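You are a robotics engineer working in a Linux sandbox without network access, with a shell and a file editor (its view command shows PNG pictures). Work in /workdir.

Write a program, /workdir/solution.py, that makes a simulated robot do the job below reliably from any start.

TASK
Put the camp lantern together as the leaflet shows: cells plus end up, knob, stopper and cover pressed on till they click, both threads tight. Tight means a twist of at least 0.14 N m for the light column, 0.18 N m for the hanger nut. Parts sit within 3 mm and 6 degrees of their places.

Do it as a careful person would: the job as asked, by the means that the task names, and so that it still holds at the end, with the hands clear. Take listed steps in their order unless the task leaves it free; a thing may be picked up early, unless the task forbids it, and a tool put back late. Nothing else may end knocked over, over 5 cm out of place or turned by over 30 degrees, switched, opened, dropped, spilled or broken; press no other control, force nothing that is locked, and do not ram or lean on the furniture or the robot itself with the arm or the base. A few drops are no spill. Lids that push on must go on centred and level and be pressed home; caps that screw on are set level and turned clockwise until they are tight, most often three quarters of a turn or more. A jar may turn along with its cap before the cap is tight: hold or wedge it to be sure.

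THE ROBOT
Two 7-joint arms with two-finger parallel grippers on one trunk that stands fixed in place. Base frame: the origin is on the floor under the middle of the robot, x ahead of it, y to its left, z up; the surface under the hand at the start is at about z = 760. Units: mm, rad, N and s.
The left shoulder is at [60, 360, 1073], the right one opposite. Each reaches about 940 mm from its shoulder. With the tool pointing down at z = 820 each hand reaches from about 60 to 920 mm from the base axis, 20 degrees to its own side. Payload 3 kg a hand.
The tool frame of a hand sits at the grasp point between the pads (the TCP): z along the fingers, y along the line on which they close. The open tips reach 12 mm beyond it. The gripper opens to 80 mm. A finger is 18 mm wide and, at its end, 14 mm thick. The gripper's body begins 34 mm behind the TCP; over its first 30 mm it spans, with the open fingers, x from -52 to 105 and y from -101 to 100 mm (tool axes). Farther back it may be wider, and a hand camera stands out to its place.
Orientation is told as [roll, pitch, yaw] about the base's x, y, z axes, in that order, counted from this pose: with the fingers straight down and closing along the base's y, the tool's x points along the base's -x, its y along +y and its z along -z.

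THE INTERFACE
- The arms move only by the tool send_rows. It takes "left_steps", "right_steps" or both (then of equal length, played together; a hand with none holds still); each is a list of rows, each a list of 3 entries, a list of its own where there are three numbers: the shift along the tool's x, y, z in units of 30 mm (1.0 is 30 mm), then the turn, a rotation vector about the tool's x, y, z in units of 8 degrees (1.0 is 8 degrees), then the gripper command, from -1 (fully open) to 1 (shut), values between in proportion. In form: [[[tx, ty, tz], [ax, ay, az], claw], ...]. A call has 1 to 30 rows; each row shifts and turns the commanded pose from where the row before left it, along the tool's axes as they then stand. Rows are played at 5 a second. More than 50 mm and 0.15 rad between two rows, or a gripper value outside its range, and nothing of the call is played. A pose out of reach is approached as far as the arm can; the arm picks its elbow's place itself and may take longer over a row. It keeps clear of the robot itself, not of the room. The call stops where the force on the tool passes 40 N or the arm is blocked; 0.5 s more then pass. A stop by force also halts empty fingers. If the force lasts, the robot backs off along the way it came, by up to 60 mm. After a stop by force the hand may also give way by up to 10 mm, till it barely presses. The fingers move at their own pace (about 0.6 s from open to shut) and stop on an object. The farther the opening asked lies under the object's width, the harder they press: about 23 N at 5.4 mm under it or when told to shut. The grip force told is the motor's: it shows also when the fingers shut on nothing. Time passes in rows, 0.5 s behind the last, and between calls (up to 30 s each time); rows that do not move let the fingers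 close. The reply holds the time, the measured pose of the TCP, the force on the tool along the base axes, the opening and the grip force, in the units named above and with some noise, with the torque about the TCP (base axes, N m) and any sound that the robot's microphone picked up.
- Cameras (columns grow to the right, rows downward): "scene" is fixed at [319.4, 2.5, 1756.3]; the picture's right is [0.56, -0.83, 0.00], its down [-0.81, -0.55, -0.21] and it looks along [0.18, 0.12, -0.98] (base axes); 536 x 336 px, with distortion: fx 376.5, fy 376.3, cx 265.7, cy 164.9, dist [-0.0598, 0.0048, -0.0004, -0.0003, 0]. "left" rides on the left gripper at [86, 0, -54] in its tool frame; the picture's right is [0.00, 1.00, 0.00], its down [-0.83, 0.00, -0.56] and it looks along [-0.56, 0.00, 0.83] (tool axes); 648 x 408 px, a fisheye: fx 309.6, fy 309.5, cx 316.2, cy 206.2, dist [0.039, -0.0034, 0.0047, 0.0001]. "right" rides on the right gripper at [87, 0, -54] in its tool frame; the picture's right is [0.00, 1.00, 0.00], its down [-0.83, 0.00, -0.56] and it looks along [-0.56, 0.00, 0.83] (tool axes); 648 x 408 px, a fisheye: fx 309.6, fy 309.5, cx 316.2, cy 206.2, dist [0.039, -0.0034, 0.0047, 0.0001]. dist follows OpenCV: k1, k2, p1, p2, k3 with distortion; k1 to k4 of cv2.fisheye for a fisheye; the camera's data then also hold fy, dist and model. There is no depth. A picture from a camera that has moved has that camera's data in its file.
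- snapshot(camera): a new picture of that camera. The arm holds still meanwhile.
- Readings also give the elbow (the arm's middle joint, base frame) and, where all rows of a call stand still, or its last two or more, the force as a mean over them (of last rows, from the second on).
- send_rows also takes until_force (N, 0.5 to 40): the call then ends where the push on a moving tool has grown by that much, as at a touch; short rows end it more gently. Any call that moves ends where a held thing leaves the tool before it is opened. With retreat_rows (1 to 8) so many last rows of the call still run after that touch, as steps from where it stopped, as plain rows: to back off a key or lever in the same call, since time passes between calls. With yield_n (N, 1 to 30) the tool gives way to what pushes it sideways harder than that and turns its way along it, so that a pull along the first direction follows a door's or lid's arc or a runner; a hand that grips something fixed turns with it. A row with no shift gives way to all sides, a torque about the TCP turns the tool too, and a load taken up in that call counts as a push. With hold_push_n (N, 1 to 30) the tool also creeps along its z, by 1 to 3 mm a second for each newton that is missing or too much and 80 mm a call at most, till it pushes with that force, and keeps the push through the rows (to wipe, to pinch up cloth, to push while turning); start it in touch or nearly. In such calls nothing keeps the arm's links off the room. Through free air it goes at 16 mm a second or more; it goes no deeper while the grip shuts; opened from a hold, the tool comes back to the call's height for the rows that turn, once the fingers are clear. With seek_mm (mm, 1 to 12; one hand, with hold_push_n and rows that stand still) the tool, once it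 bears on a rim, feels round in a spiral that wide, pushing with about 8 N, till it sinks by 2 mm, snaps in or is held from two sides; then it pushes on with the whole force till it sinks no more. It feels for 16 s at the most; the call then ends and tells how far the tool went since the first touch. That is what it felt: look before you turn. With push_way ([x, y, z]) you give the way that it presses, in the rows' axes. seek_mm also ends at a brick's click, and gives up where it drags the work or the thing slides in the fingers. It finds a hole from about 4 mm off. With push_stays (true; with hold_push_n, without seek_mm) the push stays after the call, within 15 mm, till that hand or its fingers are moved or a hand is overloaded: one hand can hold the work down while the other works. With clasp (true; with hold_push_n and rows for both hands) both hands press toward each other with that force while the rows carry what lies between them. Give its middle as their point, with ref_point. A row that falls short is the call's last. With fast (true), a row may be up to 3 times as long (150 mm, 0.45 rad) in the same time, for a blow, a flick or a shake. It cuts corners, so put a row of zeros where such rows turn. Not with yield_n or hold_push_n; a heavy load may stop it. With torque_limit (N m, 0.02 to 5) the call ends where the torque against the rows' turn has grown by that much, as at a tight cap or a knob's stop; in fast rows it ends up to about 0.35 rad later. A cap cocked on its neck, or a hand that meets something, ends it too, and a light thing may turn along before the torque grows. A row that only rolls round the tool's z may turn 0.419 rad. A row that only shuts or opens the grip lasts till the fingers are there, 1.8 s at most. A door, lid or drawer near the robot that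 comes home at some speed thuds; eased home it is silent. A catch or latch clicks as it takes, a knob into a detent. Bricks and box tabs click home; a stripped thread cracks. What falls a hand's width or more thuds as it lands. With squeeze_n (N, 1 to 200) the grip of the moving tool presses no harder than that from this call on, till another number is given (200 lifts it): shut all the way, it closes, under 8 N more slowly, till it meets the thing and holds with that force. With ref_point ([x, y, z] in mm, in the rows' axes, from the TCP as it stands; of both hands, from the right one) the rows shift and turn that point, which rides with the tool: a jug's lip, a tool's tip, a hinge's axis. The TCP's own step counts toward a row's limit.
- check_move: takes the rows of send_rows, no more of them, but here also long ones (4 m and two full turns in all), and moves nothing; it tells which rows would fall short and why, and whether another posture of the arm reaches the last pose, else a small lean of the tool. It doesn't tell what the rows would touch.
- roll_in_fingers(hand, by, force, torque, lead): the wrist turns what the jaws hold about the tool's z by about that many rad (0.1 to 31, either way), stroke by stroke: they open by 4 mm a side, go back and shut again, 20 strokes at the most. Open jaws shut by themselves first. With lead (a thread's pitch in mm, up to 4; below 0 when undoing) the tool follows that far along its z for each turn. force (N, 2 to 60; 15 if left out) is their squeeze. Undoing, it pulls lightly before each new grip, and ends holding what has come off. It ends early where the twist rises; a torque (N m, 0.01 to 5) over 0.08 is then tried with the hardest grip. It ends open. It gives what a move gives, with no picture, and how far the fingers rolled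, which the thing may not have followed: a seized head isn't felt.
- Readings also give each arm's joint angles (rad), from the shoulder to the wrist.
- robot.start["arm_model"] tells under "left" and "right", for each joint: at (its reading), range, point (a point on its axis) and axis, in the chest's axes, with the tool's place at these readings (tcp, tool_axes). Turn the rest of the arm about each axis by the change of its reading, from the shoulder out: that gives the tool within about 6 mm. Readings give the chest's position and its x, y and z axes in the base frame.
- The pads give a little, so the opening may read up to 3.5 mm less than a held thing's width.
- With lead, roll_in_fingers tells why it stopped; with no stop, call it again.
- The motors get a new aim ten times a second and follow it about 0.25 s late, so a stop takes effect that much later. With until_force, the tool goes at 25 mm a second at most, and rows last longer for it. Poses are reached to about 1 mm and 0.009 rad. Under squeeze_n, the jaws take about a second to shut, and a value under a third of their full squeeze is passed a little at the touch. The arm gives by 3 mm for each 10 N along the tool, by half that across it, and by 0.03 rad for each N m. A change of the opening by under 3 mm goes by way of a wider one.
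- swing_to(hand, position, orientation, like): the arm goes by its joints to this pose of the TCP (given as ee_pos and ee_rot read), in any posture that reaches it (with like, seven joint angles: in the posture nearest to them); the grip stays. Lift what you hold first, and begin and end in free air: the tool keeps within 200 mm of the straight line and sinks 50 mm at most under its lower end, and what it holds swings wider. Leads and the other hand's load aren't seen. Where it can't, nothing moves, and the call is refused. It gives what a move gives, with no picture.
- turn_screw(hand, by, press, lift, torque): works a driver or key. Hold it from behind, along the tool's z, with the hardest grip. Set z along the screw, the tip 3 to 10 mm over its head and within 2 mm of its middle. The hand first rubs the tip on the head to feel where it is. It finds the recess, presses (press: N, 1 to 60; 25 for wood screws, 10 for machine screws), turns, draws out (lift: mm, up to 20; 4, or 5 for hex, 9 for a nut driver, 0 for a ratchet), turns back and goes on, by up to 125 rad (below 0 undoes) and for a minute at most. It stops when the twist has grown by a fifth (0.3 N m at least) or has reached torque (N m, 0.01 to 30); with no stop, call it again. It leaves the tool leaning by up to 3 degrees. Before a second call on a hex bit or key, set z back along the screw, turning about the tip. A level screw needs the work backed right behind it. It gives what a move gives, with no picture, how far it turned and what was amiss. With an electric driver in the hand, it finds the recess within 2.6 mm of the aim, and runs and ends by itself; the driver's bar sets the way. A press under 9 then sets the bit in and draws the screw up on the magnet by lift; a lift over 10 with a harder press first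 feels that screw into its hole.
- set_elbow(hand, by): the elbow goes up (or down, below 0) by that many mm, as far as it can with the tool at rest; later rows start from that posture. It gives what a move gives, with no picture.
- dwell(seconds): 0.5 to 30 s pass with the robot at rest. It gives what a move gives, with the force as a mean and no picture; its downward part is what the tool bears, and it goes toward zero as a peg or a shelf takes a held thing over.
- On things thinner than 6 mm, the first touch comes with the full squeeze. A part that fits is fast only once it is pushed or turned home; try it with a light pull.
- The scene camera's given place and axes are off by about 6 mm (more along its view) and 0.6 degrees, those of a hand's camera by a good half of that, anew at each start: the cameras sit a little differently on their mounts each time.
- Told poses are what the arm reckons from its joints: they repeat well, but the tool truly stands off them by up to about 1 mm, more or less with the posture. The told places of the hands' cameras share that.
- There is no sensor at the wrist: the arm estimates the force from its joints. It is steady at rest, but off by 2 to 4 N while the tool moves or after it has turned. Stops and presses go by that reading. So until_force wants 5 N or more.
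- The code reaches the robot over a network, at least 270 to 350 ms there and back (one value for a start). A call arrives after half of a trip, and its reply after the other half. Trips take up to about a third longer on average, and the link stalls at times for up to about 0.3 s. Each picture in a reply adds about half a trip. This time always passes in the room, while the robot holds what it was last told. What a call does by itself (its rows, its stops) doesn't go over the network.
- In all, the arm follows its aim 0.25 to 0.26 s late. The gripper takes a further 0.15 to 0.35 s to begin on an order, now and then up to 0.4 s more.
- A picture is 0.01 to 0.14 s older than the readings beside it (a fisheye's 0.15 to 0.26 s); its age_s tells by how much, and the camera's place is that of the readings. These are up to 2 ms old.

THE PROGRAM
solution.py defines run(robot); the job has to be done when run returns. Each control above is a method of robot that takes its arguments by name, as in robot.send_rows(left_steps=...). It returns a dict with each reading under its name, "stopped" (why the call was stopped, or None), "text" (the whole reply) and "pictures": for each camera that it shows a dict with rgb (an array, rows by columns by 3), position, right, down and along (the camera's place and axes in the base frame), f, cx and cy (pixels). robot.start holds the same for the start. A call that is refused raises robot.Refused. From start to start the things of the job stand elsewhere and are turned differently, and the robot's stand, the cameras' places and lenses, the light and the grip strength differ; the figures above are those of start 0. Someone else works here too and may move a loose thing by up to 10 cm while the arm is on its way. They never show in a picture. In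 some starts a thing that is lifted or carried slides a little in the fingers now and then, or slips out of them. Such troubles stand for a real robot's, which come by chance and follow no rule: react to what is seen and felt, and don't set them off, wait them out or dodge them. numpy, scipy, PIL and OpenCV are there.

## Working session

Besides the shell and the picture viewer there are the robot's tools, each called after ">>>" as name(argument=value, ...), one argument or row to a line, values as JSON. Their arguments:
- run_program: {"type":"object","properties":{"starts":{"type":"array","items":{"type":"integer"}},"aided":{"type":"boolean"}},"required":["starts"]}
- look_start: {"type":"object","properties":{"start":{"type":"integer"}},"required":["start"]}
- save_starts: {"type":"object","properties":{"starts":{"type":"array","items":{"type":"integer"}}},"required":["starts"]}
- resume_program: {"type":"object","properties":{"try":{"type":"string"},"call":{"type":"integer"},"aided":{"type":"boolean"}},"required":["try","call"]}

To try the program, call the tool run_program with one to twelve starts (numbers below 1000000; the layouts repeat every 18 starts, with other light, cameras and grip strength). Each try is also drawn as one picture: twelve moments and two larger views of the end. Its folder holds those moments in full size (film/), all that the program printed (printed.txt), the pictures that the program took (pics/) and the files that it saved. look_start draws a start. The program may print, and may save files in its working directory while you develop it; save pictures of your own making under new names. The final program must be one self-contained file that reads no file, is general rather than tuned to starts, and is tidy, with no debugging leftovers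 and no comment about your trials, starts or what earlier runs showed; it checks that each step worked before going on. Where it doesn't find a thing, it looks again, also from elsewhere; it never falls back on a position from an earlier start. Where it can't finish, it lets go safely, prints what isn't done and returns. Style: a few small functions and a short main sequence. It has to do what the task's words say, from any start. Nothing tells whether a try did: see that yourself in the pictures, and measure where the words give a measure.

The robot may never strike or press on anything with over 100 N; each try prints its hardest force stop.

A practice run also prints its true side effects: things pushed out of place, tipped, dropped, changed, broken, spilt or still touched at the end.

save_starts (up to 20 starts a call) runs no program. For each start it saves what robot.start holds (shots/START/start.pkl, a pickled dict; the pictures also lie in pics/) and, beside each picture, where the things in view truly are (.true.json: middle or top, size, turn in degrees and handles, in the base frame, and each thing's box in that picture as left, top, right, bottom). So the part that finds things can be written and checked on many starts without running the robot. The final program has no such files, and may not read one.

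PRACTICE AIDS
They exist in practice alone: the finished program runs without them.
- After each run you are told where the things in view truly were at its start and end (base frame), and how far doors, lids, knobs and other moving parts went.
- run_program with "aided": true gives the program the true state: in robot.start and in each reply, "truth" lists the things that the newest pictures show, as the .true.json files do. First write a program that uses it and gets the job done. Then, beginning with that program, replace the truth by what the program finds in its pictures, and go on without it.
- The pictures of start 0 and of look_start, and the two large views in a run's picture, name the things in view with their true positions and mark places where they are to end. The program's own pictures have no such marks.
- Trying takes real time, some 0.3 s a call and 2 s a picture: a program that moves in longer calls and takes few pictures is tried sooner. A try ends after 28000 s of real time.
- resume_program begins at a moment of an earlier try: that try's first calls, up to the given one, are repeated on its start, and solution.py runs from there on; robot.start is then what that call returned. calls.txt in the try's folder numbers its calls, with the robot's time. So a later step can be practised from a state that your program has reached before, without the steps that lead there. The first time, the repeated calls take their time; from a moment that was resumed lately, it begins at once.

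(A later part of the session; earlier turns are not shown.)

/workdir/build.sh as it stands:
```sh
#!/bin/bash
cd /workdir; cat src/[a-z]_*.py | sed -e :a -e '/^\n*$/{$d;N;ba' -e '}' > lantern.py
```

```bash
cd /workdir && ./build.sh; cat src/a_head.py src/b_shapes.py src/d_arm.py
```

```text
"""Put the camp lantern together as its leaflet shows.

The hand cameras find each part and fit a solid model to its edges. Grasps are chosen so
that the hand clears everything around, every part is measured again in the fingers above
its place, and every step is checked by feel and by sight before the next one begins.
Lengths are in mm, angles in degrees, poses are 4 x 4 matrices in the robot's base frame.
"""
import re
from collections import namedtuple
from contextlib import suppress
from functools import lru_cache
from itertools import product

import cv2
import numpy as np
from numpy.linalg import inv, norm
from scipy import ndimage
from scipy.spatial.transform import Rotation


class Trouble(Exception):
    """A step did not work out."""


class Stopped(Trouble):
    """A hand did not get to where it was sent."""


# ---------------------------------------------------------------- poses

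UP = np.array([0.0, 0.0, 1.0])


def shift(x=0.0, y=0.0, z=0.0):
    pose = np.eye(4)
    pose[:3, 3] = x, y, z
    return pose


def turn(x=0.0, y=0.0, z=0.0):
    """The pose that is turned by this rotation vector."""
    pose = np.eye(4)
    pose[:3, :3] = Rotation.from_rotvec([x, y, z], degrees=True).as_matrix()
    return pose


def nudge(step):
    """The pose for a step of three shifts and three turns."""
    return shift(*step[:3]) @ turn(*step[3:])


def step_of(pose):
    return np.r_[pose[:3, 3], Rotation.from_matrix(pose[:3, :3]).as_rotvec(degrees=True)]


def steps_along(poses):
    return [step_of(inv(here) @ there) for here, there in zip(poses, poses[1:])]


def apply(pose, points):
    """Points carried by a pose, or by each of a stack of poses."""
    moved = np.asarray(points, float) @ np.swapaxes(pose[..., :3, :3], -1, -2)
    return moved + (pose[:3, 3] if pose.ndim == 2 else pose[:, None, :3, 3])


def place_of(pose):
    return pose[..., :3, 3].copy()


def unit(vectors):
    return vectors / (norm(vectors, axis=-1, keepdims=True) + 1e-9)


def bearing(vector):
    return np.degrees(np.arctan2(vector[..., 1], vector[..., 0]))


def wrap(angle, period=360.0):
    return (angle + period / 2) % period - period / 2


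def lean_of(pose):
    """The angle between the z axis of a pose and the vertical."""
    return np.degrees(np.arccos(np.clip(pose[..., 2, 2], -1, 1)))


FINGERS_DOWN = turn(y=180)


# ---------------------------------------------------------------- shapes

# An upright prism: middle x, y, half sides a, b, corner radius r, from z0 to z1, edges rounded by e.
Solid = namedtuple("Solid", "x y a b r z0 z1 e")
# Solids; rims: further outlines in their top faces, such as holes; bulk: room taken by what has no fixed outline.
Shape = namedtuple("Shape", "solids rims bulk", defaults=[(), ()])
CORNERS = ((1, 1), (-1, 1), (-1, -1), (1, -1))


def disc(r, z0, z1=None, x=0.0, y=0.0, e=0.0):
    return Solid(x, y, r, r, r, z0, z0 if z1 is None else z1, e)


def box(a, b, z0, z1=None, x=0.0, y=0.0, r=0.2, e=0.0):
    return Solid(x, y, a, b, r, z0, z0 if z1 is None else z1, e)


WELLS = [(21.0 * i, 21.0 * j) for i, j in CORNERS]
ROD_HOLES = [(33.0 * i, 33.0 * j) for i, j in CORNERS]
PIN, SLOT = (-22.0, -63.0), (22.0, -63.0)

SHAPES = {
    "base": Shape((box(46, 46, 0, 30, r=4), box(42.2, 42.2, 30, 38, r=2.3, e=1), box(42, 16, 0, 22, y=-62),
                   disc(2.6, 22, 31, *PIN)),
                  (*(disc(9.75, 38, 38, *at) for at in WELLS), box(6.4, 3.85, 22, 22, *SLOT))),
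    "knob": Shape((disc(10, 0, 14.5, e=0.2),), (disc(8.5, 16),)),
    "stopper": Shape((box(5.8, 3.1, 0, 7.3), box(9.9, 7, 7.3, 21, r=2, e=1.6))),
    "cell": Shape((disc(9.1, 0, 65, e=1),), (disc(7.2, 65),)),
    "cover": Shape((box(46, 46, 0, 58, r=4.5, e=0.7), disc(24.5, 58, 71.8, e=1)),
                   (disc(9, 71.8), *(disc(5.4, 58, 58, *at) for at in ROD_HOLES))),
    "column": Shape((disc(8, 0, 7.5), disc(13.3, 7.5, 22, e=1.5), disc(10, 22, 66), disc(3.8, 66, 93.5))),
    "globe": Shape((disc(28.5, 0, 74),), (disc(25.2, 74),)),
    "rod": Shape((disc(5, 1.15, 83.85), disc(3.85, 0, 85))),
    "roof": Shape((box(46, 46, 0, 12.7, r=4.3, e=0.3), disc(16.7, 12.7, 25, e=0.3)), (disc(4.4, 25),)),
    "nut": Shape((disc(14, 0, 15, e=0.9),), (), (disc(11, 15, 34),)),
}

BEIGE, TEAL, PURPLE, RED, ORANGE = (165, 145, 115), (48, 98, 90), (105, 55, 125), (200, 78, 62), (230, 129, 56)
WHITE, CREAM, GREY, STEEL, DARK = (230, 220, 205), (172, 154, 112), (168, 158, 145), (120, 104, 75), (63, 58, 50)
# Heights at which a part can be held (the best first), its width there, the angle after which it looks the same,
# and some points in it with the colours that show there.
Kind = namedtuple("Kind", "grips width period spots")
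KINDS = {
    "cover": Kind((72,), 49, 90, {(0, 0, 10): TEAL}),
    "base": Kind((), 92, 360, {(0, -70, 14): TEAL}),
    "roof": Kind((29,), 33.4, 90, {(0, 0, 5): TEAL}),
    "globe": Kind((72, 55, 37), 57, 15, {}),
    "cell": Kind((58, 45, 30, 15), 18.2, 15, {(0, 0, z): PURPLE for z in (40, 25, 8, 52)} | {(0, 0, 65): WHITE}),
    "stopper": Kind((21, 14), 19.8, 180, {(0, 0, 14): RED}),
    "knob": Kind((20, 10), 20, 15, {(0, 0, 8): ORANGE}),
    "column": Kind((63, 50, 35), 20, 15, {(0, 0, 45): CREAM, (0, 0, 85): GREY}),
    "nut": Kind((18.5, 9), 28, 15, {(0, 0, 6): DARK, (0, 0, 31): GREY}),
    "rod": Kind((79, 62, 42), 10, 15, {(0, 0, 50): STEEL, (0, 0, 85): WHITE}),
}

# Where a part sits in the lantern, how far above that it meets its guide, and what holds it.
Step = namedtuple("Step", "name seat guide hold")
LEAFLET = (
    Step("knob", shift(*PIN, 22), 9, "click"),
    Step("stopper", shift(*SLOT, 14.7), 7.3, "click"),
    *(Step("cell", shift(*well, 6), 32, "weight") for well in WELLS),
    Step("cover", shift(z=30), 8, "click"),
    Step("column", shift(z=94.3), 7.5, "thread"),
    Step("globe", shift(z=88), 14, "weight"),
    *(Step("rod", shift(*hole, 76), 12, "weight") for hole in ROD_HOLES),
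    Step("roof", shift(z=154), 34, "weight"),
    Step("nut", shift(z=179), 9, "thread"),
)


def lantern_shape(steps):
    """The base with the parts of these steps in their seats."""
    fields = [list(field) for field in SHAPES["base"]]
    for step in steps:
        x, y, z = place_of(step.seat)
        for field, solids in zip(fields, SHAPES[step.name]):
            field += [s._replace(x=s.x + x, y=s.y + y, z0=s.z0 + z, z1=s.z1 + z) for s in solids]
    return Shape(*map(tuple, fields))


def height_of(shape):
    return max(solid.z1 for solid in shape.solids)


def gripper(opening):
    """The fingers and the body of a hand, in its tool frame."""
    half = opening / 2
    fingers = [solid for side in (-1, 1) for solid in (
        box(9.2, 7.5, -7, 12, y=side * (half + 7.5)),
        box(10, 6.5, -15, -7, y=side * (half + 14)),
        box(11, 8.5, -34, -15, y=side * (half + 18)))]
    return (*fingers, box(21, 103, -112, -34))


CAMERA = np.array([86.0, 0.0, -54.0])
CAMERAS_AND_WRIST = (box(12, 16, -86, -45, x=-43), box(21, 13, -88, -49, x=92), box(30, 6, -104, -72, x=50),
                     disc(48, -260, -104))


@lru_cache(maxsize=None)
def outline(solid, gap):
    """Points about a gap apart round the cross-section of a solid, and their outward normals."""
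    core = np.array(CORNERS + CORNERS[:1]) * [solid.a - solid.r, solid.b - solid.r]
    points, angles = [], []
    for k in range(4):
        count = round(solid.r * np.pi / 2 / min(gap, 0.3 * solid.r + 0.6))
        angles += [90 * (k + (i + 0.5) / count) for i in range(count)]
        points += [core[k]] * count
        count = int(np.ceil(norm(core[k + 1] - core[k]) / gap))
        angles += [90 * (k + 1)] * count
        points += [core[k] + (core[k + 1] - core[k]) * (i + 0.5) / count for i in range(count)]
    normals = np.c_[np.cos(np.radians(angles)), np.sin(np.radians(angles)), np.zeros(len(angles))]
    return np.c_[np.array(points) + [solid.x, solid.y], normals[:, 2]] + solid.r * normals, normals


def hull(solid):
    """Points round the bottom and the top of a solid."""
    return np.vstack([outline(solid, 9.0)[0] + z * UP for z in (solid.z0, solid.z1)])


def hull_of(shape):
    return np.vstack([hull(solid) for solid in shape.solids + shape.bulk])


@lru_cache(maxsize=None)
def hand_points(opening):
    """Points on a hand, in its tool frame, with a little room to spare round all but the fingers."""
    *fingers, body = gripper(opening)
    bulky = [s._replace(a=s.a + 2, b=s.b + 2, z1=s.z1 + 3) for s in (body, *CAMERAS_AND_WRIST)]
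    points = []
    for s in fingers + bulky:
        points += [outline(s, 10.0)[0] + z * UP for z in np.arange(s.z1, max(s.z0, s.z1 - 80), -25)]
        points += [outline(s._replace(a=s.a - inset, b=s.b - inset, r=max(s.r - inset, 0.2)), 10.0)[0] + s.z1 * UP
                   for inset in range(9, int(min(s.a, s.b)), 9)]
    return np.vstack(points)


FACETS = np.r_[[[np.cos(a), np.sin(a), 0] for a in np.arange(12) * np.pi / 12], [UP]]


def screened(solids, eye, points, grow=0.0):
    """Which points lie behind one of the solids, as seen from the eye."""
    along = (points - eye) @ FACETS.T
    along[np.abs(along) < 1e-9] = 1e-9
    hidden = np.zeros(len(points), bool)
    for s in solids:
        half = np.abs(FACETS[:, :2]) @ [s.a - s.r, s.b - s.r] + s.r + grow
        half[-1] = (s.z1 - s.z0) / 2 + grow
        middle = FACETS @ ([s.x, s.y, (s.z0 + s.z1) / 2] - eye)
        near, far = (middle - half) / along, (middle + half) / along
        enter, leave = np.minimum(near, far).max(1), np.maximum(near, far).min(1)
        hidden |= (enter < leave) & (enter < 1) & (leave > 0)
    return hidden


def edges(shape, eye, gap=2.0):
    """Points on those edges of a shape that face the eye, and the way each edge runs."""
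    points, ways = [], []
    for solid in shape.solids + shape.rims:
        ring, normals = outline(solid, gap)
        for z, side in {solid.z0: -1, solid.z1: 1}.items():
            sight = eye - ring - z * UP
            out, over = (sight * normals).sum(1), side * sight[:, 2]
            slant = np.where(out * over < 0, np.arctan2(abs(out), abs(over)), np.pi / 4)[:, None]
            inset = (1 - np.cos(slant)) * normals + (1 - np.sin(slant)) * side * UP
            facing = (out > 0) | (over > 0)
            points.append((ring + z * UP - solid.e * inset)[facing])
            ways.append(np.cross(UP, normals)[facing])
        heights = np.arange(solid.z0 + gap / 2, solid.z1, gap)
        core = np.array(CORNERS) * [solid.a - solid.r, solid.b - solid.r] + [solid.x, solid.y]
        to_core = (core - eye[:2]) @ [1, 1j]
        for side in (-1, 1) if len(heights) and abs(to_core).min() > solid.r * 1.2 else ():
            graze = to_core * np.exp(1j * side * np.arcsin(solid.r / abs(to_core)))
            k = np.argmax(side * np.angle(graze * to_core.mean().conjugate()))
            touch = side * 1j * solid.r * graze[k] / abs(graze[k])
            points.append(np.r_[core[k] + [touch.real, touch.imag], 0] + heights[:, None] * UP)
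            ways.append(np.tile(UP, (len(heights), 1)))
    points, ways = np.vstack(points), np.vstack(ways)
    seen = ~screened(shape.solids, eye, points, -0.4 - max(solid.e for solid in shape.solids) / 2)
    return points[seen], ways[seen]


def depth_in(solids, points):
    """How deep points lie in the solids; outside of them, minus their distance."""
    depth = np.full(points.shape[:-1], -np.inf)
    for s in solids:
        dx, dy = np.abs(points[..., 0] - s.x) - s.a + s.r, np.abs(points[..., 1] - s.y) - s.b + s.r
        side = np.hypot(np.maximum(dx, 0), np.maximum(dy, 0)) + np.minimum(np.maximum(dx, dy), 0) - s.r
        top = np.maximum(s.z0 - points[..., 2], points[..., 2] - s.z1)
        outside = np.hypot(np.maximum(side, 0), np.maximum(top, 0)) + np.minimum(np.maximum(side, top), 0)
        depth = np.maximum(depth, -outside)
    return depth


# ---------------------------------------------------------------- the arms

FULL_GRIP = 200


class Arm:
    """An arm with its hand and its camera. `part` is what it holds, `held` the pose of that in the tool frame."""

    def __init__(self, robot, side, sounds):
        self.robot, self.side, self.sounds, self.sign = robot, side, sounds, {"left": 1, "right": -1}[side]
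        self.shoulder = np.array([60.0, 360.0 * self.sign, 1073.0])
        self.rest = shift(330, 560 * self.sign, 1100) @ FINGERS_DOWN
        self.mount, self.calibrated, self.failed = np.eye(4), False, []
        self.claw, self.part, self.held = -1.0, None, None
        self.note(robot.start)
        self.posture = self.joints

    def note(self, reply):
        def reading(name):
            return reply[f"{self.side}_{name}"]
        angles = Rotation.from_euler("xyz", reading("ee_rot")).as_rotvec(degrees=True)
        self.pose = shift(*reading("ee_pos")) @ turn(*angles) @ FINGERS_DOWN
        self.width, self.push, self.twist = reading("width"), reading("ft_force")[2], reading("ft_torque")[2]
        self.joints = list(reading("joint angles"))
        self.wrist = self.sign * (np.degrees(self.joints[6]) + 45)
        self.halted = bool(reply["stopped"]) or "out of reach" in reply["text"]
        self.sounds += re.findall("snap|pop", str(reply.get("heard")))

    def holds(self, part):
        return self.width > 0.55 * KINDS[part.name].width - 2

    def easy_heading(self, place):
        """The heading of the tool at which the wrist is in the middle of its range."""
        return bearing(place - self.shoulder) - 45 * self.sign

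    def roll(self, pose):
        """How far the wrist is turned from the middle of its range."""
        return wrap(heading_of(pose) - self.easy_heading(place_of(pose)))

    def split(self, pose):
        """A pose as six numbers that can be blended: place, lean, and heading within the wrist's range."""
        lean = unit(np.cross(-UP, pose[:3, 2])) * lean_of(pose @ FINGERS_DOWN)
        return np.r_[place_of(pose), lean[:2], self.easy_heading(place_of(pose)) + self.roll(pose)]

    def strain(self, pose):
        """How near a pose is to the limits of arm and wrist: 0 is easy, 1 is out of reach."""
        x, y, z = (inv(pose) @ np.r_[self.shoulder, 1]).T[:3]
        stretch = np.hypot(np.hypot(x, y) - 88, z + 207)
        across = -self.sign * pose[..., 1, 3] / 380
        return np.max([(stretch - 600) / 112, (330 - stretch) / 110, (abs(self.roll(pose)) - 90) / 60, across], 0).clip(0)

    def effort(self, *poses):
        """The cost of reaching all these poses: more near one that has failed, infinite out of reach."""
        strain = np.max([self.strain(pose) for pose in poses], 0)
        misses = sum(norm((poses[0] - failed)[..., :3, :] * [60, 60, 60, 1], axis=(-2, -1)) < 30 for failed in self.failed)
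        return np.where(strain < 0.93, 4 * strain ** 3 + 5 * misses, np.inf)

    def path(self, start, goal, stride):
        """The poses on the way to a goal, a row apart."""
        first, way = self.split(start), self.split(goal) - self.split(start)
        count = int(max(norm(way[:3]) / stride, (norm(way[3:5]) + abs(way[5])) / 8.4)) + 1
        blends = first + np.outer(np.arange(1, count + 1) / count, way)
        return [shift(*blend[:3]) @ turn(*blend[3:5]) @ turn(z=blend[5]) @ FINGERS_DOWN for blend in blends]

    def play(self, steps, **options):
        """Play steps in the tool frame as rows, in as many calls as it takes. False if they were stopped."""
        rows = [[(step[:3] / 30).tolist(), (step[3:] / 8).tolist(), self.claw] for step in steps]
        for first in range(0, len(rows), 30):
            try:
                self.note(self.robot.send_rows(**{self.side + "_steps": rows[first:first + 30]}, **options))
            except self.robot.Refused as refusal:
                raise Trouble(f"a move was refused: {refusal}") from refusal
            if self.part and self.claw > 0.9 and not self.holds(self.part):
                lost, self.part = self.part, None
                lost.slipped = self.pose @ self.held
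                raise Trouble(f"the {lost.name} has left the fingers")
            if self.halted:
                return False
        return True

    def feel(self, goal, force, stride=5.0):
        """Move toward a goal till the push grows by a force. True if it got there untouched."""
        return self.play(steps_along([self.pose] + self.path(self.pose, goal, stride)), until_force=force)

    def move(self, *goals, stride=48.0, settle=0):
        """Move through free air, and stand for some rows."""
        poses = [self.pose]
        for goal in goals:
            poses += self.path(poses[-1], goal, stride)
        if not self.play(steps_along(poses + poses[-1:] * settle)):
            self.failed.append(goals[-1])
            raise Stopped(f"the {self.side} hand was stopped on its way")

    def rise(self, height, stride=30.0):
        self.move(shift(z=height) @ self.pose, stride=stride)

    @property
    def wound(self):
        """Whether the forearm or the upper arm has rolled over, so that a joint may come to its end."""
        return abs(self.joints[4]) > 1.6 or max(abs(self.joints[0]), abs(self.joints[2])) > 2.5

    def unwind(self):
        """If need be, rise and swing back by the joints into the posture that the arm began in."""
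        for place in ([680, 330 * self.sign, 1150], place_of(self.rest).tolist()):
            if self.wound:
                with suppress(Stopped):
                    self.rise(max(self.rest[2, 3] - self.pose[2, 3], 0))
                with suppress(self.robot.Refused):
                    self.note(self.robot.swing_to(hand=self.side, position=place, orientation=[0, 0, 0], like=self.posture))

    def spin(self, angle, pace=23.5):
        """Turn clockwise about the tool's own axis, by so many degrees a row."""
        count = int(abs(angle) / pace) + 1
        self.play([np.array([0, 0, 0, 0, 0, angle / count])] * count)

    def stand(self, count=1, **options):
        self.play([np.zeros(6)] * count, **options)

    def open(self, width):
        self.claw = 1 - min(width, 80) / 40
        self.stand()

    def shut(self, force=FULL_GRIP):
        self.claw = 1.0
        self.stand(3, squeeze_n=force)

    def look(self):
        self.stand()
        picture = self.robot.snapshot(camera=self.side)["pictures"][self.side]
        return View(picture, self.mount, [(gripper(self.width), self.pose)])


def heading_of(tool):
    m = tool @ FINGERS_DOWN
    return np.degrees(np.arctan2(m[..., 1, 0] - m[..., 0, 1], m[..., 0, 0] + m[..., 1, 1]))


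def sight(point, heading, pitch, distance):
    """The pose of the tool from which its camera looks at a point."""
    return shift(*point) @ turn(z=heading) @ turn(y=pitch) @ FINGERS_DOWN @ shift(*np.array([0.56, 0, -0.83]) * distance - CAMERA)
```

```bash
cd /workdir && cat src/c_view.py src/e_scan.py
```

```text
# ---------------------------------------------------------------- pictures and model fitting

class View:
    """A hand camera's picture. `mount` corrects the told pose of the camera; `screens` are
    pairs of solids and their pose, the things in the hand's own way."""

    def __init__(self, picture, mount, screens):
        self.rgb = picture["rgb"].astype(np.float32)
        axes = np.transpose([picture["right"], picture["down"], picture["along"]])
        self.told = shift(*picture["position"]) @ turn(*Rotation.from_matrix(axes).as_rotvec(degrees=True))
        self.focal, self.centre = np.array([picture["f"], picture["fy"]]), np.array([picture["cx"], picture["cy"]])
        self.lens = np.r_[picture["dist"][3::-1], 1.0]
        self.mount, self.screens = mount, screens

    @property
    def pose(self):
        return self.told @ self.mount

    def pixels(self, local):
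        """Where points given in the camera's own frame show."""
        radius = np.hypot(local[..., 0], local[..., 1]) + 1e-9
        angle = np.arctan2(radius, local[..., 2])
        return local[..., :2] * (angle * np.polyval(self.lens, angle ** 2) / radius)[..., None] * self.focal + self.centre

    def project(self, points):
        return self.pixels(apply(inv(self.pose), points))

    def inside(self, pixels, border=4):
        within = (pixels > border) & (pixels < np.array(self.rgb.shape[1::-1]) - border)
        return within.all(-1) & (norm((pixels - self.centre) / self.focal, axis=-1) < 1.05)

    def shows(self, points, screens=()):
        seen = self.inside(self.project(points))
        for solids, pose in (*self.screens, *screens):
            back = inv(pose)
            seen[seen] = ~screened(solids, apply(back, place_of(self.pose)), apply(back, points[seen]), 1.0)
        return seen


def sample(image, pixels):
    """An image's values at a 2-D array of pixel positions."""
    return cv2.remap(image, pixels.astype(np.float32), None, cv2.INTER_LINEAR, borderMode=cv2.BORDER_REPLICATE)


# Edge points of a model, their pixels, the normals there and the edge strength along these.
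Marks = namedtuple("Marks", "view points pixels normals offsets strength")
Fit = namedtuple("Fit", "pose support")


def mark_edges(view, shape, pose, reach, screens=()):
    """Read the picture across each visible edge of a shape, up to `reach` pixels to either side."""
    points, ways = edges(shape, apply(inv(pose), place_of(view.pose)))
    pixels = view.project(apply(pose, points))
    runs = view.project(apply(pose, points + 0.1 * ways)) - pixels
    seen = view.shows(apply(pose, points), screens) & (norm(runs, axis=1) > 0.02)
    points, pixels, runs = points[seen], pixels[seen], unit(runs[seen])
    normals = runs[:, ::-1] * [1, -1]
    offsets = np.arange(-np.ceil(reach) - 1, np.ceil(reach) + 1.1, 0.5)
    if not seen.any():
        return Marks(view, points, pixels, normals, offsets[1:-1], np.zeros((0, len(offsets) - 2)))
    lines = pixels[:, None] + normals[:, None] * offsets[:, None]
    colours = sum(sample(view.rgb, lines + side * runs[:, None]) for side in (-1, 0, 1)) / 3
    slopes = ndimage.gaussian_filter1d(colours[:, 2:] - colours[:, :-2], 1.0, axis=1)
    return Marks(view, points, pixels, normals, offsets[1:-1], norm(slopes, axis=2))


def nearest_edges(marks, reach):
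    """Offset and weight of the likeliest edge along each normal."""
    g = marks.strength
    peaks = (g[:, 1:-1] >= g[:, 2:]) & (g[:, 1:-1] > g[:, :-2])
    appeal = peaks * np.sqrt(g[:, 1:-1]) * np.exp(-0.5 * (marks.offsets[1:-1] / (0.7 * reach)) ** 2)
    rows, best = np.arange(len(g)), appeal.argmax(1) + 1
    before, top, after = g[rows, best - 1], g[rows, best], g[rows, best + 1]
    offset = marks.offsets[best] + np.clip(0.25 * (before - after) / np.minimum(before - 2 * top + after, -1e-6), -1, 1)
    return offset, peaks.any(1) * top ** 2 / (top ** 2 + 7.0 ** 2)


def drift(marks, pose, axes):
    """How far each mark moves along its normal for a small step of the shape in these axes."""
    steps = [axes @ nudge(0.05 * step) @ inv(axes) @ pose for step in np.eye(7, 6)]
    moved = marks.view.project(np.array([apply(step, marks.points) for step in steps]))
    return ((moved[:6] - moved[6]) * marks.normals).sum(-1).T / 0.05


def salience(marks):
    """How much the edge at each offset stands out from those near it."""
    gain = marks.strength / (marks.strength + 12)
    return ndimage.maximum_filter1d(gain, 3, axis=1) - ndimage.uniform_filter1d(gain, 25, axis=1)


def evidence(shape, pose, views, screens=()):
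    """How plainly the views show the shape at this pose: about 0 if it is not there, 0.2 or more if it is."""
    gains = [salience(mark_edges(view, shape, pose, 6, screens)) for view in views]
    gains = np.concatenate([gain[:, gain.shape[1] // 2] for gain in gains])
    return gains.sum() / (len(gains) + 20)


def search(shape, pose, views, axes, steps, screens=()):
    """Of the given small steps, take the one that lays the shape's edges best on those seen."""
    score = -1e-6 * norm(steps, axis=1)
    for view in views:
        moves = drift(mark_edges(view, shape, pose, 0, screens), pose, axes) @ steps.T
        if len(moves):
            marks = mark_edges(view, shape, pose, np.abs(moves).max() + 6, screens)
            score += np.take_along_axis(salience(marks), np.rint(2 * (moves - marks.offsets[0])).astype(int), 1).sum(0)
    return axes @ nudge(steps[score.argmax()]) @ inv(axes) @ pose


def grid(*spans, pitch=1.0):
    """All steps within these spans of the six degrees of freedom."""
    return np.array(list(product(*(np.arange(-(s // pitch), s // pitch + 1) * pitch for s in spans))))


def support_of(weight, misfit):
    """The share of a model's edge points that lie on edges of the picture. A few points alone count for little."""
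    return np.sum(weight * (np.abs(misfit) < 1.2)) / max(len(weight), 60)


def refine(shape, pose, views, axes, spread, screens=()):
    """Fit the pose to the edges nearby. `spread` tells, in `axes`, how far off it may be."""
    expected, stiffness = pose, np.diag(1 / np.square(spread, dtype=float))
    for reach in (4, 3, 2, 2):
        marks = [mark_edges(view, shape, pose, reach, screens) for view in views]
        slope = np.vstack([drift(m, pose, axes) for m in marks])
        offset, weight = np.hstack([nearest_edges(m, reach) for m in marks])
        away, step = step_of(inv(axes) @ pose @ inv(expected) @ axes), np.zeros(6)
        for _ in range(5):
            trust = 0.5 * weight / (1 + ((offset - slope @ step) / (0.3 * reach)) ** 2)
            step = np.linalg.solve(slope.T * trust @ slope + stiffness, slope.T * trust @ offset - stiffness @ away)
        pose = axes @ nudge(step) @ inv(axes) @ pose
    return Fit(pose, support_of(weight, offset - slope @ step))


def refit(shape, pose, views, axes, spread, screens, *grids):
    """Refine a pose, unless a step from one of the grids, the likeliest first, leads to a clearly better fit."""
    best = refine(shape, pose, views, axes, spread, screens)
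    for steps in grids:
        far = refine(shape, search(shape, pose, views, axes, steps, screens), views, axes, spread, screens)
        best = far if far.support > best.support + 0.07 else best
    return best


def fit_mount(shape, pose, views):
    """Adjust the mount that these views of one thing share, along with the thing's pose."""
    mount, stiffness = views[0].mount, np.diag(1 / np.square([4, 4, 8, 0.5, 0.5, 0.5] + [1e3] * 6))
    alone = [search(shape, pose, [view], pose, grid(9, 9, 15, 0, 0, 3, pitch=1.5)) for view in views]
    alone = [refine(shape, own, [view], own, [5, 5, 5, 3, 3, 3]).pose for view, own in zip(views, alone)]
    for reach in (2, 4, 3, 2, 2):
        marks = [mark_edges(view, shape, own, reach) for view, own in zip(views, alone)]
        slope = np.vstack([np.c_[-drift(m, pose, m.view.pose), drift(m, pose, pose)] for m in marks])
        offset, weight = np.hstack([nearest_edges(m, reach) for m in marks])
        offset += np.hstack([((m.pixels - m.view.project(apply(pose, m.points))) * m.normals).sum(1) for m in marks])
        away, step = np.r_[step_of(mount), np.zeros(6)], np.zeros(12)
        for slack in (30, 10, 3, 1, 0.5, 0.3, 0.3):
            trust = 0.2 * weight / (1 + ((offset - slope @ step) / (slack * reach)) ** 2)
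            step = np.linalg.solve(slope.T * trust @ slope + stiffness, slope.T * trust @ offset - stiffness @ away)
        mount[:] = mount @ nudge(step[:6])
        pose = pose @ nudge(step[6:])
        alone = [pose] * len(views)
    return Fit(pose, support_of(weight, offset - slope @ step))
# ---------------------------------------------------------------- finding things

TABLE, MAT = 760.0, 766.0
ORIGIN, CELLS, CELL = np.array([216.0, -564.0]), (528, 752), 1.5


def floor_plan(z, coarse=1):
    """The middles of the cells of a grid over the bench, at a height."""
    x, y = (ORIGIN[k] + (np.arange(CELLS[k] // coarse) + 0.5) * CELL * coarse for k in (0, 1))
    return np.dstack([*np.meshgrid(x, y, indexing="ij"), np.full((len(x), len(y)), z)])


def cell_of(points):
    return tuple(((points[..., k] - ORIGIN[k]) / CELL).astype(np.int32).clip(0, CELLS[k] - 1) for k in (0, 1))


def grown(image, margin):
    size = 2 * round(margin / CELL) + 1
    return cv2.dilate(image, cv2.getStructuringElement(cv2.MORPH_ELLIPSE, (size, size)))


def distance_from(mask):
    return CELL * cv2.distanceTransform((~mask).astype(np.uint8), cv2.DIST_L2, 5)


class Part:
    """`slipped` is the pose at which it left the fingers, if it did."""

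    def __init__(self, name, shape, pose):
        self.name, self.shape, self.pose, self.slipped = name, shape, pose, None

    @property
    def middle(self):
        return apply(self.pose, height_of(self.shape) / 2 * UP)

    @property
    def upright(self):
        return lean_of(self.pose) < 30

    @property
    def settled(self):
        """Whether it stands on the mat or the table."""
        return self.upright and TABLE - 4 < self.pose[2, 3] < MAT + 5

    def is_at(self, pose, slack):
        return norm(apply(pose, height_of(self.shape) / 2 * UP) - self.middle) < slack

    def turn_over(self):
        """Swap the ends."""
        self.pose = self.pose @ shift(z=height_of(self.shape)) @ turn(x=180)

    def bed(self, mat):
        """If the part has fallen and seems to lie about on the mat or the table, let it rest right there.
        Near the mat's edge, either will do."""
        points = apply(self.pose, hull_of(self.shape))
        rises = [np.where(mat[cell_of(points + aside)], MAT, TABLE) - points[:, 2] for aside in grid(8, 8, 0, pitch=8)]
        rise = np.clip(0, np.min(rises, 0).max(), np.max(rises, 0).max())
        if not self.upright and rise > -3:
            self.pose = shift(z=rise) @ self.pose


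def screens_of(parts):
    return [(part.shape.solids, part.pose) for part in parts]


def heights_of(parts):
    """The top of the parts over each cell."""
    heights = np.zeros(CELLS, np.float32)
    for corners in sorted((apply(p.pose, hull(s)) for p in parts for s in p.shape.solids + p.shape.bulk),
                          key=lambda corners: corners[:, 2].max()):
        cv2.fillConvexPoly(heights, cv2.convexHull(np.transpose(cell_of(corners)[::-1]).copy()), corners[:, 2].max())
    return heights


def resting(shape, tip):
    """The pose of a shape, tipped this way, that rests on z = 0 with its middle over the origin."""
    pose = tip @ shift(z=-height_of(shape) / 2)
    return shift(z=-apply(pose, hull_of(shape._replace(bulk=())))[:, 2].min()) @ pose


def attitudes(name, shape, upright):
    """The ways in which a part can stand, or else lie, on a level surface."""
    period = KINDS[name].period
    if upright:
        tips, spins = [np.eye(4)], np.arange(0, period, 15 if period == 15 else 5)
    else:
        tips, spins = [turn(y=90)] + [turn(x=90), turn(x=180)] * (period > 15), np.arange(0, 360, 10)
    tips = [resting(shape, tip) for tip in tips]
    return [turn(z=spin) @ tip for tip in tips for spin in spins if abs(tip[2, 2]) < 0.5 or spin < period]


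def locate(part, views, screens, span):
    """Move a part's pose to where the views show it, within about a span of where it was thought to be."""
    shape, pose, top = part.shape, part.pose, height_of(part.shape)
    leans = grid(0, 0, 0, 14, 14, 0, pitch=2)

    def axes(height):
        return shift(*apply(pose, height * UP))
    pose = search(shape, pose, views, axes(top / 2), grid(span, span, 6, 0, 0, 3, pitch=1.5), screens)
    if part.name != "base":
        pose = search(shape, pose, views, axes(top if lean_of(pose) < 45 else top / 2), leans, screens)
        pose = search(shape, pose, views, axes(top / 2), grid(3, 3, 3, 0, 0, 4), screens)
    return refine(shape, pose, views, axes(top / 2), [4, 4, 4, 4, 4, 4], screens).pose


def straightened(shape, pose):
    """A lean too small to come from standing on the mat's edge is taken for none: the part stands on mat or table.
    Of a round part that does lean, the y axis is taken to be level."""
    if np.tan(np.radians(min(lean_of(pose), 45))) > 0.75 * (MAT - TABLE) / max(2 * solid.a for solid in shape.solids):
        return pose @ turn(z=bearing(-pose[2, :2]) * all(solid.a == solid.r for solid in shape.solids))
    half = height_of(shape) / 2 * UP
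    x, y, z = apply(pose, half) - half
    return shift(x, y, next((level for level in (MAT, TABLE) if abs(level - z) < 3), z)) @ turn(z=bearing(pose[:2, 0]))


def likeness(tones, colour):
    """How like a colour these tones (logarithms of colours) are, from 0 to 1. Gloss may make them paler."""
    wanted = np.log(colour, dtype=np.float32)
    grey, hue = unit(np.ones(3, np.float32)), wanted - wanted.mean()
    light, tint, stray = np.array([grey, unit(hue), np.cross(grey, unit(hue))]) @ tones.T
    tint -= tint.clip(0.6 * norm(hue), 1.4 * norm(hue))
    return np.exp(-(tint ** 2 + stray ** 2) / 0.06 - (light - grey @ wanted) ** 2 / 1.5)


def cast(view, points):
    """The cells of the mat before which points stand in a view, as columns and rows."""
    eye = place_of(view.pose)
    return np.transpose(cell_of(eye + (points - eye) * (eye[2] - MAT) / np.maximum(eye[2] - points[:, 2:], 20))[::-1]).copy()


def covered(view, screens):
    """Which cells of the mat are hidden from a view."""
    mask = np.zeros(CELLS, np.uint8)
    for solids, pose in screens:
        for solid in solids:
            cv2.fillConvexPoly(mask, cv2.convexHull(cast(view, apply(pose, hull(solid)))), 1)
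    return grown(mask, 1.5) > 0


def sharpness(colours):
    roots = np.sqrt(cv2.GaussianBlur(colours, None, 0.5) + 4)
    return np.sqrt(cv2.transform(cv2.Sobel(roots, -1, 0, 1) ** 2 + cv2.Sobel(roots, -1, 1, 0) ** 2, np.ones((1, 3))))


def probes(shape):
    """Points throughout a shape, and points in a layer round it."""
    radius, half = max(solid.a for solid in shape.solids), height_of(shape) / 2
    pitch = np.clip((radius ** 2 * half / 10) ** (1 / 3), 4, max(4, half / 1.5))
    points = grid(radius + 5 + pitch, radius + 5 + pitch, half + 5 + pitch, pitch=pitch) + half * UP
    depth = depth_in(shape.solids, points)
    layer = points[(depth < -3) & (depth > -3 - pitch)]
    return points[depth > 0.4], layer[::len(layer) // 150 + 1]


@lru_cache(maxsize=None)
def scatter(count, length, angle):
    """Poses strewn about the origin, the first of them right at it."""
    steps = np.random.default_rng(0).normal(size=(count, 6)) * np.repeat([length, angle], 3)
    return np.array([np.eye(4), *map(nudge, steps)])


# The first survey's views, and the parts as they stood then.
Record = namedtuple("Record", "views screens")
# Parts that are told by their colour wherever they fall, and how widely the attitudes that they fall into vary.
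VIVID, TUMBLE = {"cell": PURPLE, "cover": TEAL, "roof": TEAL}, {"cell": 90, "column": 90, "rod": 90, "cover": 15, "roof": 15}


class Scan:
    """Views of the bench, laid over one another at a height: what is truly at that height comes out sharp."""

    def __init__(self, views, first):
        self.views, self.first, self.levels, self.beige = views, first, {}, {}
        for view in views:
            colours, weight = self.laid(view, MAT)
            red, green, blue = (tones := np.log(colours[weight > 0.7] + 8)).T
            beige = tones[(red - blue > 0.2) & (red > green) & (red - green < 0.3) & (green > 4.2)]
            self.beige[view] = np.median(beige, 0) if len(beige) > 2000 else np.log(BEIGE, dtype=np.float32)
        labels, count = ndimage.label(ndimage.binary_opening(self.votes(())[0] > 0.5, iterations=3))
        patches = [np.argwhere(labels == k + 1) for k in range(count)]
        patches = [patch for patch in patches if len(patch) * CELL ** 2 > 250 ** 2]
        if not patches:
            raise Trouble("the mat is not in sight")
        beyond_floor = max(patches, key=lambda patch: patch[:, 0].mean())
        corners = cv2.boxPoints(cv2.minAreaRect(beyond_floor[:, ::-1].astype(np.int32)))
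        self.mat = cv2.fillConvexPoly(np.zeros(CELLS, np.uint8), np.rint(corners).astype(np.int32), 1) > 0
        self.aside = distance_from(self.mat)

    def laid(self, view, z, screens=()):
        """The colour of each cell in a view, and how well the view shows it."""
        points = floor_plan(z, 4 if screens else 8)
        shown = view.shows(points.reshape(-1, 3), screens).reshape(points.shape[:2])
        weight = ndimage.binary_erosion(shown, border_value=1) * 300 / norm(points - place_of(view.pose), axis=2)
        pixels, weight = (cv2.resize(coarse.astype(np.float32), CELLS[::-1]) for coarse in (view.project(points), weight))
        return sample(view.rgb, pixels), weight

    def votes(self, screens):
        """For each cell, the shares of the views in which it looks like the mat, and like neither mat nor table."""
        mat, other, total = 0, 0, 0.05
        for view in self.views:
            colours, weight = self.laid(view, MAT, screens)
            tones = np.log(cv2.blur(colours, (3, 3)) + 8) - self.beige[view]
            light = tones.mean(2)
            like = (norm(tones - light[..., None], axis=2) < 0.06) & (light > -0.5) & (light < 0.25)
            mat, other, total = mat + weight * like, other + weight * (~like & (light > -0.5)), total + weight
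        return mat / total, other / total

    def ground(self, parts):
        """The height of all but the parts. What is not bare is taken to be the higher, the wider it is."""
        clutter = ndimage.binary_opening(self.votes(screens_of(parts))[1] > 0.7, iterations=2)
        clutter[:self.mat.any(1).argmax()] = False
        clutter = ndimage.binary_fill_holes(clutter) & (grown(heights_of(parts), 6) == 0)
        heights = MAT + np.maximum(14, 1.3 * distance_from(~clutter))
        return np.where(clutter, heights, np.where(self.mat, MAT, TABLE)).astype(np.float32)

    def level(self, z):
        """The tone of each cell, and its edge as a vector at twice the edge's angle."""
        z = TABLE + 3 * round((z - TABLE) / 3)
        if z not in self.levels:
            tones, edge, total = 0, 0, 1e-3
            for view in self.views:
                colours, weight = self.laid(view, z)
                dx, dy = (cv2.Sobel(np.sqrt(colours + 4), -1, *way) for way in ((0, 1), (1, 0)))
                xx, xy, yy = (cv2.transform(square, np.ones((1, 3))) for square in (dx * dx, dx * dy, dy * dy))
                edge = edge + np.dstack([xx - yy, 2 * xy]) * (weight / (xx + yy + 12))[..., None]
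                tones, total = tones + (np.log(colours + 8) - self.beige[view]) * weight[..., None], total + weight
            edge = cv2.GaussianBlur(edge / (total[..., None] + 0.5), None, 0.6)
            tones = tones / total[..., None] + np.log(BEIGE, dtype=np.float32)
            self.levels[z] = [np.rint(layer * 1000).astype(np.int16).reshape(-1, layer.shape[2]) for layer in (tones, edge)]
        return self.levels[z]

    def read(self, layer, point, cells):
        """The tone (layer 0) or the edge (1) at a point, when its origin is moved over each of the cells."""
        moved = cells + int(np.rint(point[:2] / CELL) @ [CELLS[1], 1])
        return self.level(point[2])[layer].take(moved, 0, mode="clip") * np.float32(0.001)

    def colour_fit(self, name, pose, cells, most=None):
        spots = list(KINDS[name].spots.items())[:most]
        fits = [likeness(self.read(0, apply(pose, spot), cells), colour) for spot, colour in spots]
        return np.mean(fits, 0) if fits else np.full(len(cells), 0.9)

    def outline_fit(self, shape, pose, cells):
        points, ways = edges(shape, pose[2, :3] * 3e3, 5.0)
        marks = [mark for mark in zip(apply(pose, points), ways @ pose[:2, :3].T @ [1, 1j]) if mark[0][2] < MAT + 105]
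        marks = marks[::len(marks) // 80 + 1]
        return sum(self.read(1, point, cells) @ -np.complex64([way * way]).view(np.float32) for point, way in marks) / len(marks)

    def guesses(self, name, shape, upright, known):
        """The likeliest poses of a part, away from the known parts."""
        rests = [shift(z=z) @ pose for pose in attitudes(name, shape, upright) for z in (TABLE, MAT)]
        free = np.flatnonzero((grown(heights_of(known), 4) == 0) & (self.aside < 200))
        score, which = np.zeros(CELLS), np.zeros(CELLS, int)
        for k, rest in enumerate(rests):
            cells = free[self.colour_fit(name, rest, free, 1) > 0.02]
            fit = self.outline_fit(shape, rest, cells) + 0.4 * self.colour_fit(name, rest, cells).clip(0, 0.7) - self.aside.flat[cells] / 1000
            better = fit > score.flat[cells]
            score.flat[cells[better]], which.flat[cells[better]] = fit[better], k
        peaks = np.argwhere((score > 0.1) & (score == ndimage.maximum_filter(score, 9)))
        peaks = peaks[np.argsort(-score[tuple(peaks.T)])][:16]
        return [shift(*ORIGIN + (peak + 0.5) * CELL) @ rests[which[tuple(peak)]] for peak in peaks]

    def signs(self, view, name, known):
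        """For each cell of the mat, from -1 to 1: whether the view shows a part of this kind before it.
        The sign is the part's colour, or else edges that the first survey did not show from the same place."""
        colours, weight = self.laid(view, MAT)
        hidden = covered(view, screens_of(known))
        if name in VIVID:
            tones = np.log(colours + 8) - self.beige[view] + np.log(BEIGE, dtype=np.float32)
            signs = (6 * likeness(tones.reshape(-1, 3), VIVID[name]).reshape(CELLS) - 1).clip(-0.7, 1)
            return (weight > 0.1) * ~hidden * signs
        for old in self.first.views:
            if norm(place_of(old.pose - view.pose)) < 8:
                then, old_weight = self.laid(old, MAT)
                then = grown(sharpness(then), 1.5)
                for part in known:
                    points = edges(part.shape, apply(inv(part.pose), place_of(view.pose)))[0]
                    for cell in cast(view, apply(part.pose, points)).tolist():
                        cv2.circle(then, cell, 2, 99, -1)
                signs = cv2.morphologyEx((sharpness(colours) - 1.2 * then).clip(0, 6) / 3 - 1, cv2.MORPH_CLOSE, np.ones((3, 3)))
                trust = np.where(signs > 0, 1 - 0.6 * (hidden | covered(old, self.first.screens)), (2 - then / 6).clip(0, 1) * ~hidden)
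                return (np.minimum(weight, old_weight) > 0.1) * trust * signs
        return np.zeros(CELLS)

    def cloud(self, name, known):
        """How far the views agree on such signs, in cubes of two cells from the table up."""
        cloud = np.zeros((66, CELLS[0] // 2, CELLS[1] // 2), np.float32)
        for view in self.views:
            signs = cv2.resize(self.signs(view, name, known).astype(np.float32), cloud.shape[:0:-1], interpolation=cv2.INTER_AREA)
            eye = place_of(view.pose)
            row, column = (eye[:2] - ORIGIN) / (2 * CELL) - 0.5
            for k, layer in enumerate(cloud):
                scale = (eye[2] - TABLE - 2 * CELL * k) / (eye[2] - MAT)
                layer += cv2.warpAffine(signs, np.c_[scale * np.eye(2), (1 - scale) * np.array([column, row])], signs.shape[::-1])
        return np.tanh(cloud / 2)

    def sightings(self, name, shape, known):
        """Poses of a fallen part, however it lies or leans, and how well each fills the cloud of signs."""
        cloud, corner = self.cloud(name, known), np.r_[ORIGIN + CELL, TABLE]
        (inner, layer), rim, middle = probes(shape), hull_of(shape._replace(bulk=()))[::3], shift(z=height_of(shape) / 2)
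        floor, tops, tumble = np.where(self.mat, MAT, TABLE), heights_of(known), TUMBLE.get(name, 0)

        def fill(poses):
            cubes = (apply(poses, np.vstack([inner, layer])) - corner) / (2 * CELL)
            signs = ndimage.map_coordinates(cloud, cubes.T[[2, 0, 1]], order=1, mode="nearest")
            points = apply(poses, rim)
            cells, heights = cell_of(points), points[..., 2]
            sunk, aloft = (floor[cells] - heights).max(1), (heights - np.maximum(floor, tops)[cells]).min(1)
            inside = (tops[cell_of(apply(poses, inner))] > apply(poses, inner)[..., 2] + 3).mean(1) * (name != "cover")
            return (signs[:len(inner)].mean(0) - 0.7 * signs[len(inner):].clip(0).mean(0) - 0.03 * sunk.clip(0) - 0.008 * aloft.clip(0)
                    - 0.4 * inside - 0.1 * abs(np.sin(np.radians(2 * lean_of(poses)))))

        density, found = ndimage.uniform_filter(cloud.clip(0), 3), []
        peaks = np.argwhere((density > 0.25) & (density == ndimage.maximum_filter(density, 7)))
        tips = np.vstack([scatter(100, 0, tumble) @ turn(z=spin) for spin in range(0, 90, 15)] + [scatter(600, 0, tumble)])
        for seed in corner + 2 * CELL * peaks[np.argsort(-density[tuple(peaks.T)])][:, [1, 2, 0]]:
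            if len(found) < 8 and all(depth_in(shape.solids, apply(inv(pose), seed)) < -15 for _, pose in found):
                poses = np.vstack([shift(*seed) @ tips @ shift(*-point) for point in inner[::len(inner) // 12 + 1]])
                for size in (4, 4, 3, 2, 1, 1):
                    poses = poses[fill(poses).argmax()] @ middle @ scatter(400, size, size * bool(tumble)) @ inv(middle)
                found.append((fill(poses).max(), poses[fill(poses).argmax()]))
        return sorted((entry for entry in found if entry[0] > 0.15), key=lambda entry: -entry[0])

    def rating(self, part, screens):
        """How well edges, colours and place speak for a part: beyond doubt from about 0.35 on."""
        cell = cell_of(part.middle)
        colours = self.colour_fit(part.name, shift(*-part.middle[:2]) @ part.pose, np.array([cell[0] * CELLS[1] + cell[1]]))[0]
        odd = self.aside[cell] / 3000 + (lean_of(part.pose) > 45) * (0.08 if part.name in ("globe", "nut") else 0.02)
        if part.name == "rod" and not part.upright:
            # It mirrors the room, so its colour tells nothing. Edges that run on beyond its ends are another thing's.
            colours = 0.9
            odd += max(0, *(evidence(part.shape, part.pose @ shift(z=z), self.views, screens) for z in (-90, 90)))
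        return evidence(part.shape, part.pose, self.views, screens) + 0.15 * colours - odd

    def find(self, name, shape, count, known, may_lie, last_seen):
        """Rated candidates for the parts of a kind, best first. Where one was last seen it is likelier to be;
        what looked the same at the first survey and was taken for no part then is less likely to be one."""
        screens, rated, sightings = screens_of(known), [], []

        def rate(pose, seen_there=False):
            part = Part(name, shape, locate(Part(name, shape, pose), self.views, screens, 3 + KINDS[name].width / 25))
            rating = self.rating(part, screens)
            if self.first.views and rating < 0.35 and not seen_there:
                rating -= np.clip(evidence(shape, part.pose, *self.first), 0, 0.12)
            rated.append((rating + 0.06 * seen_there, part))

        def guess(upright):
            poses = self.guesses(name, shape, upright, known)
            for pose in poses[:count] + sorted(poses[count:], key=lambda pose: -self.rating(Part(name, shape, pose), screens))[:3]:
                rate(pose)

        def best(least):
            found, bonus = [], lambda part: max([0] + [fill / 4 for fill, pose in sightings if part.is_at(pose, 16)])
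            for rating, part in sorted(((rating + bonus(part), part) for rating, part in rated), key=lambda entry: -entry[0]):
                if rating > least and all(depth_in(shape.solids, apply(inv(p.pose), part.middle)) < -7 for _, p in found):
                    found.append((rating, part))
            return found

        def in_doubt():
            return may_lie and (len(best(0.33)) < count or name in ("stopper", "knob"))

        for pose in last_seen:
            rate(pose, True)
        guess(True)
        if in_doubt() and name != "globe":
            sure = [part for _, part in best(0.33)] * (count > 1)
            sightings += self.sightings(name, shape, known + sure)[:count - len(sure) + 2]
            sightings += [(fill, pose @ shift(z=70) @ turn(x=180)) for fill, pose in sightings if name == "column"]
            for _, pose in sightings:
                rate(pose)
        if in_doubt() or may_lie and name == "nut" and sightings:
            guess(False)
        return best(0.2)
```

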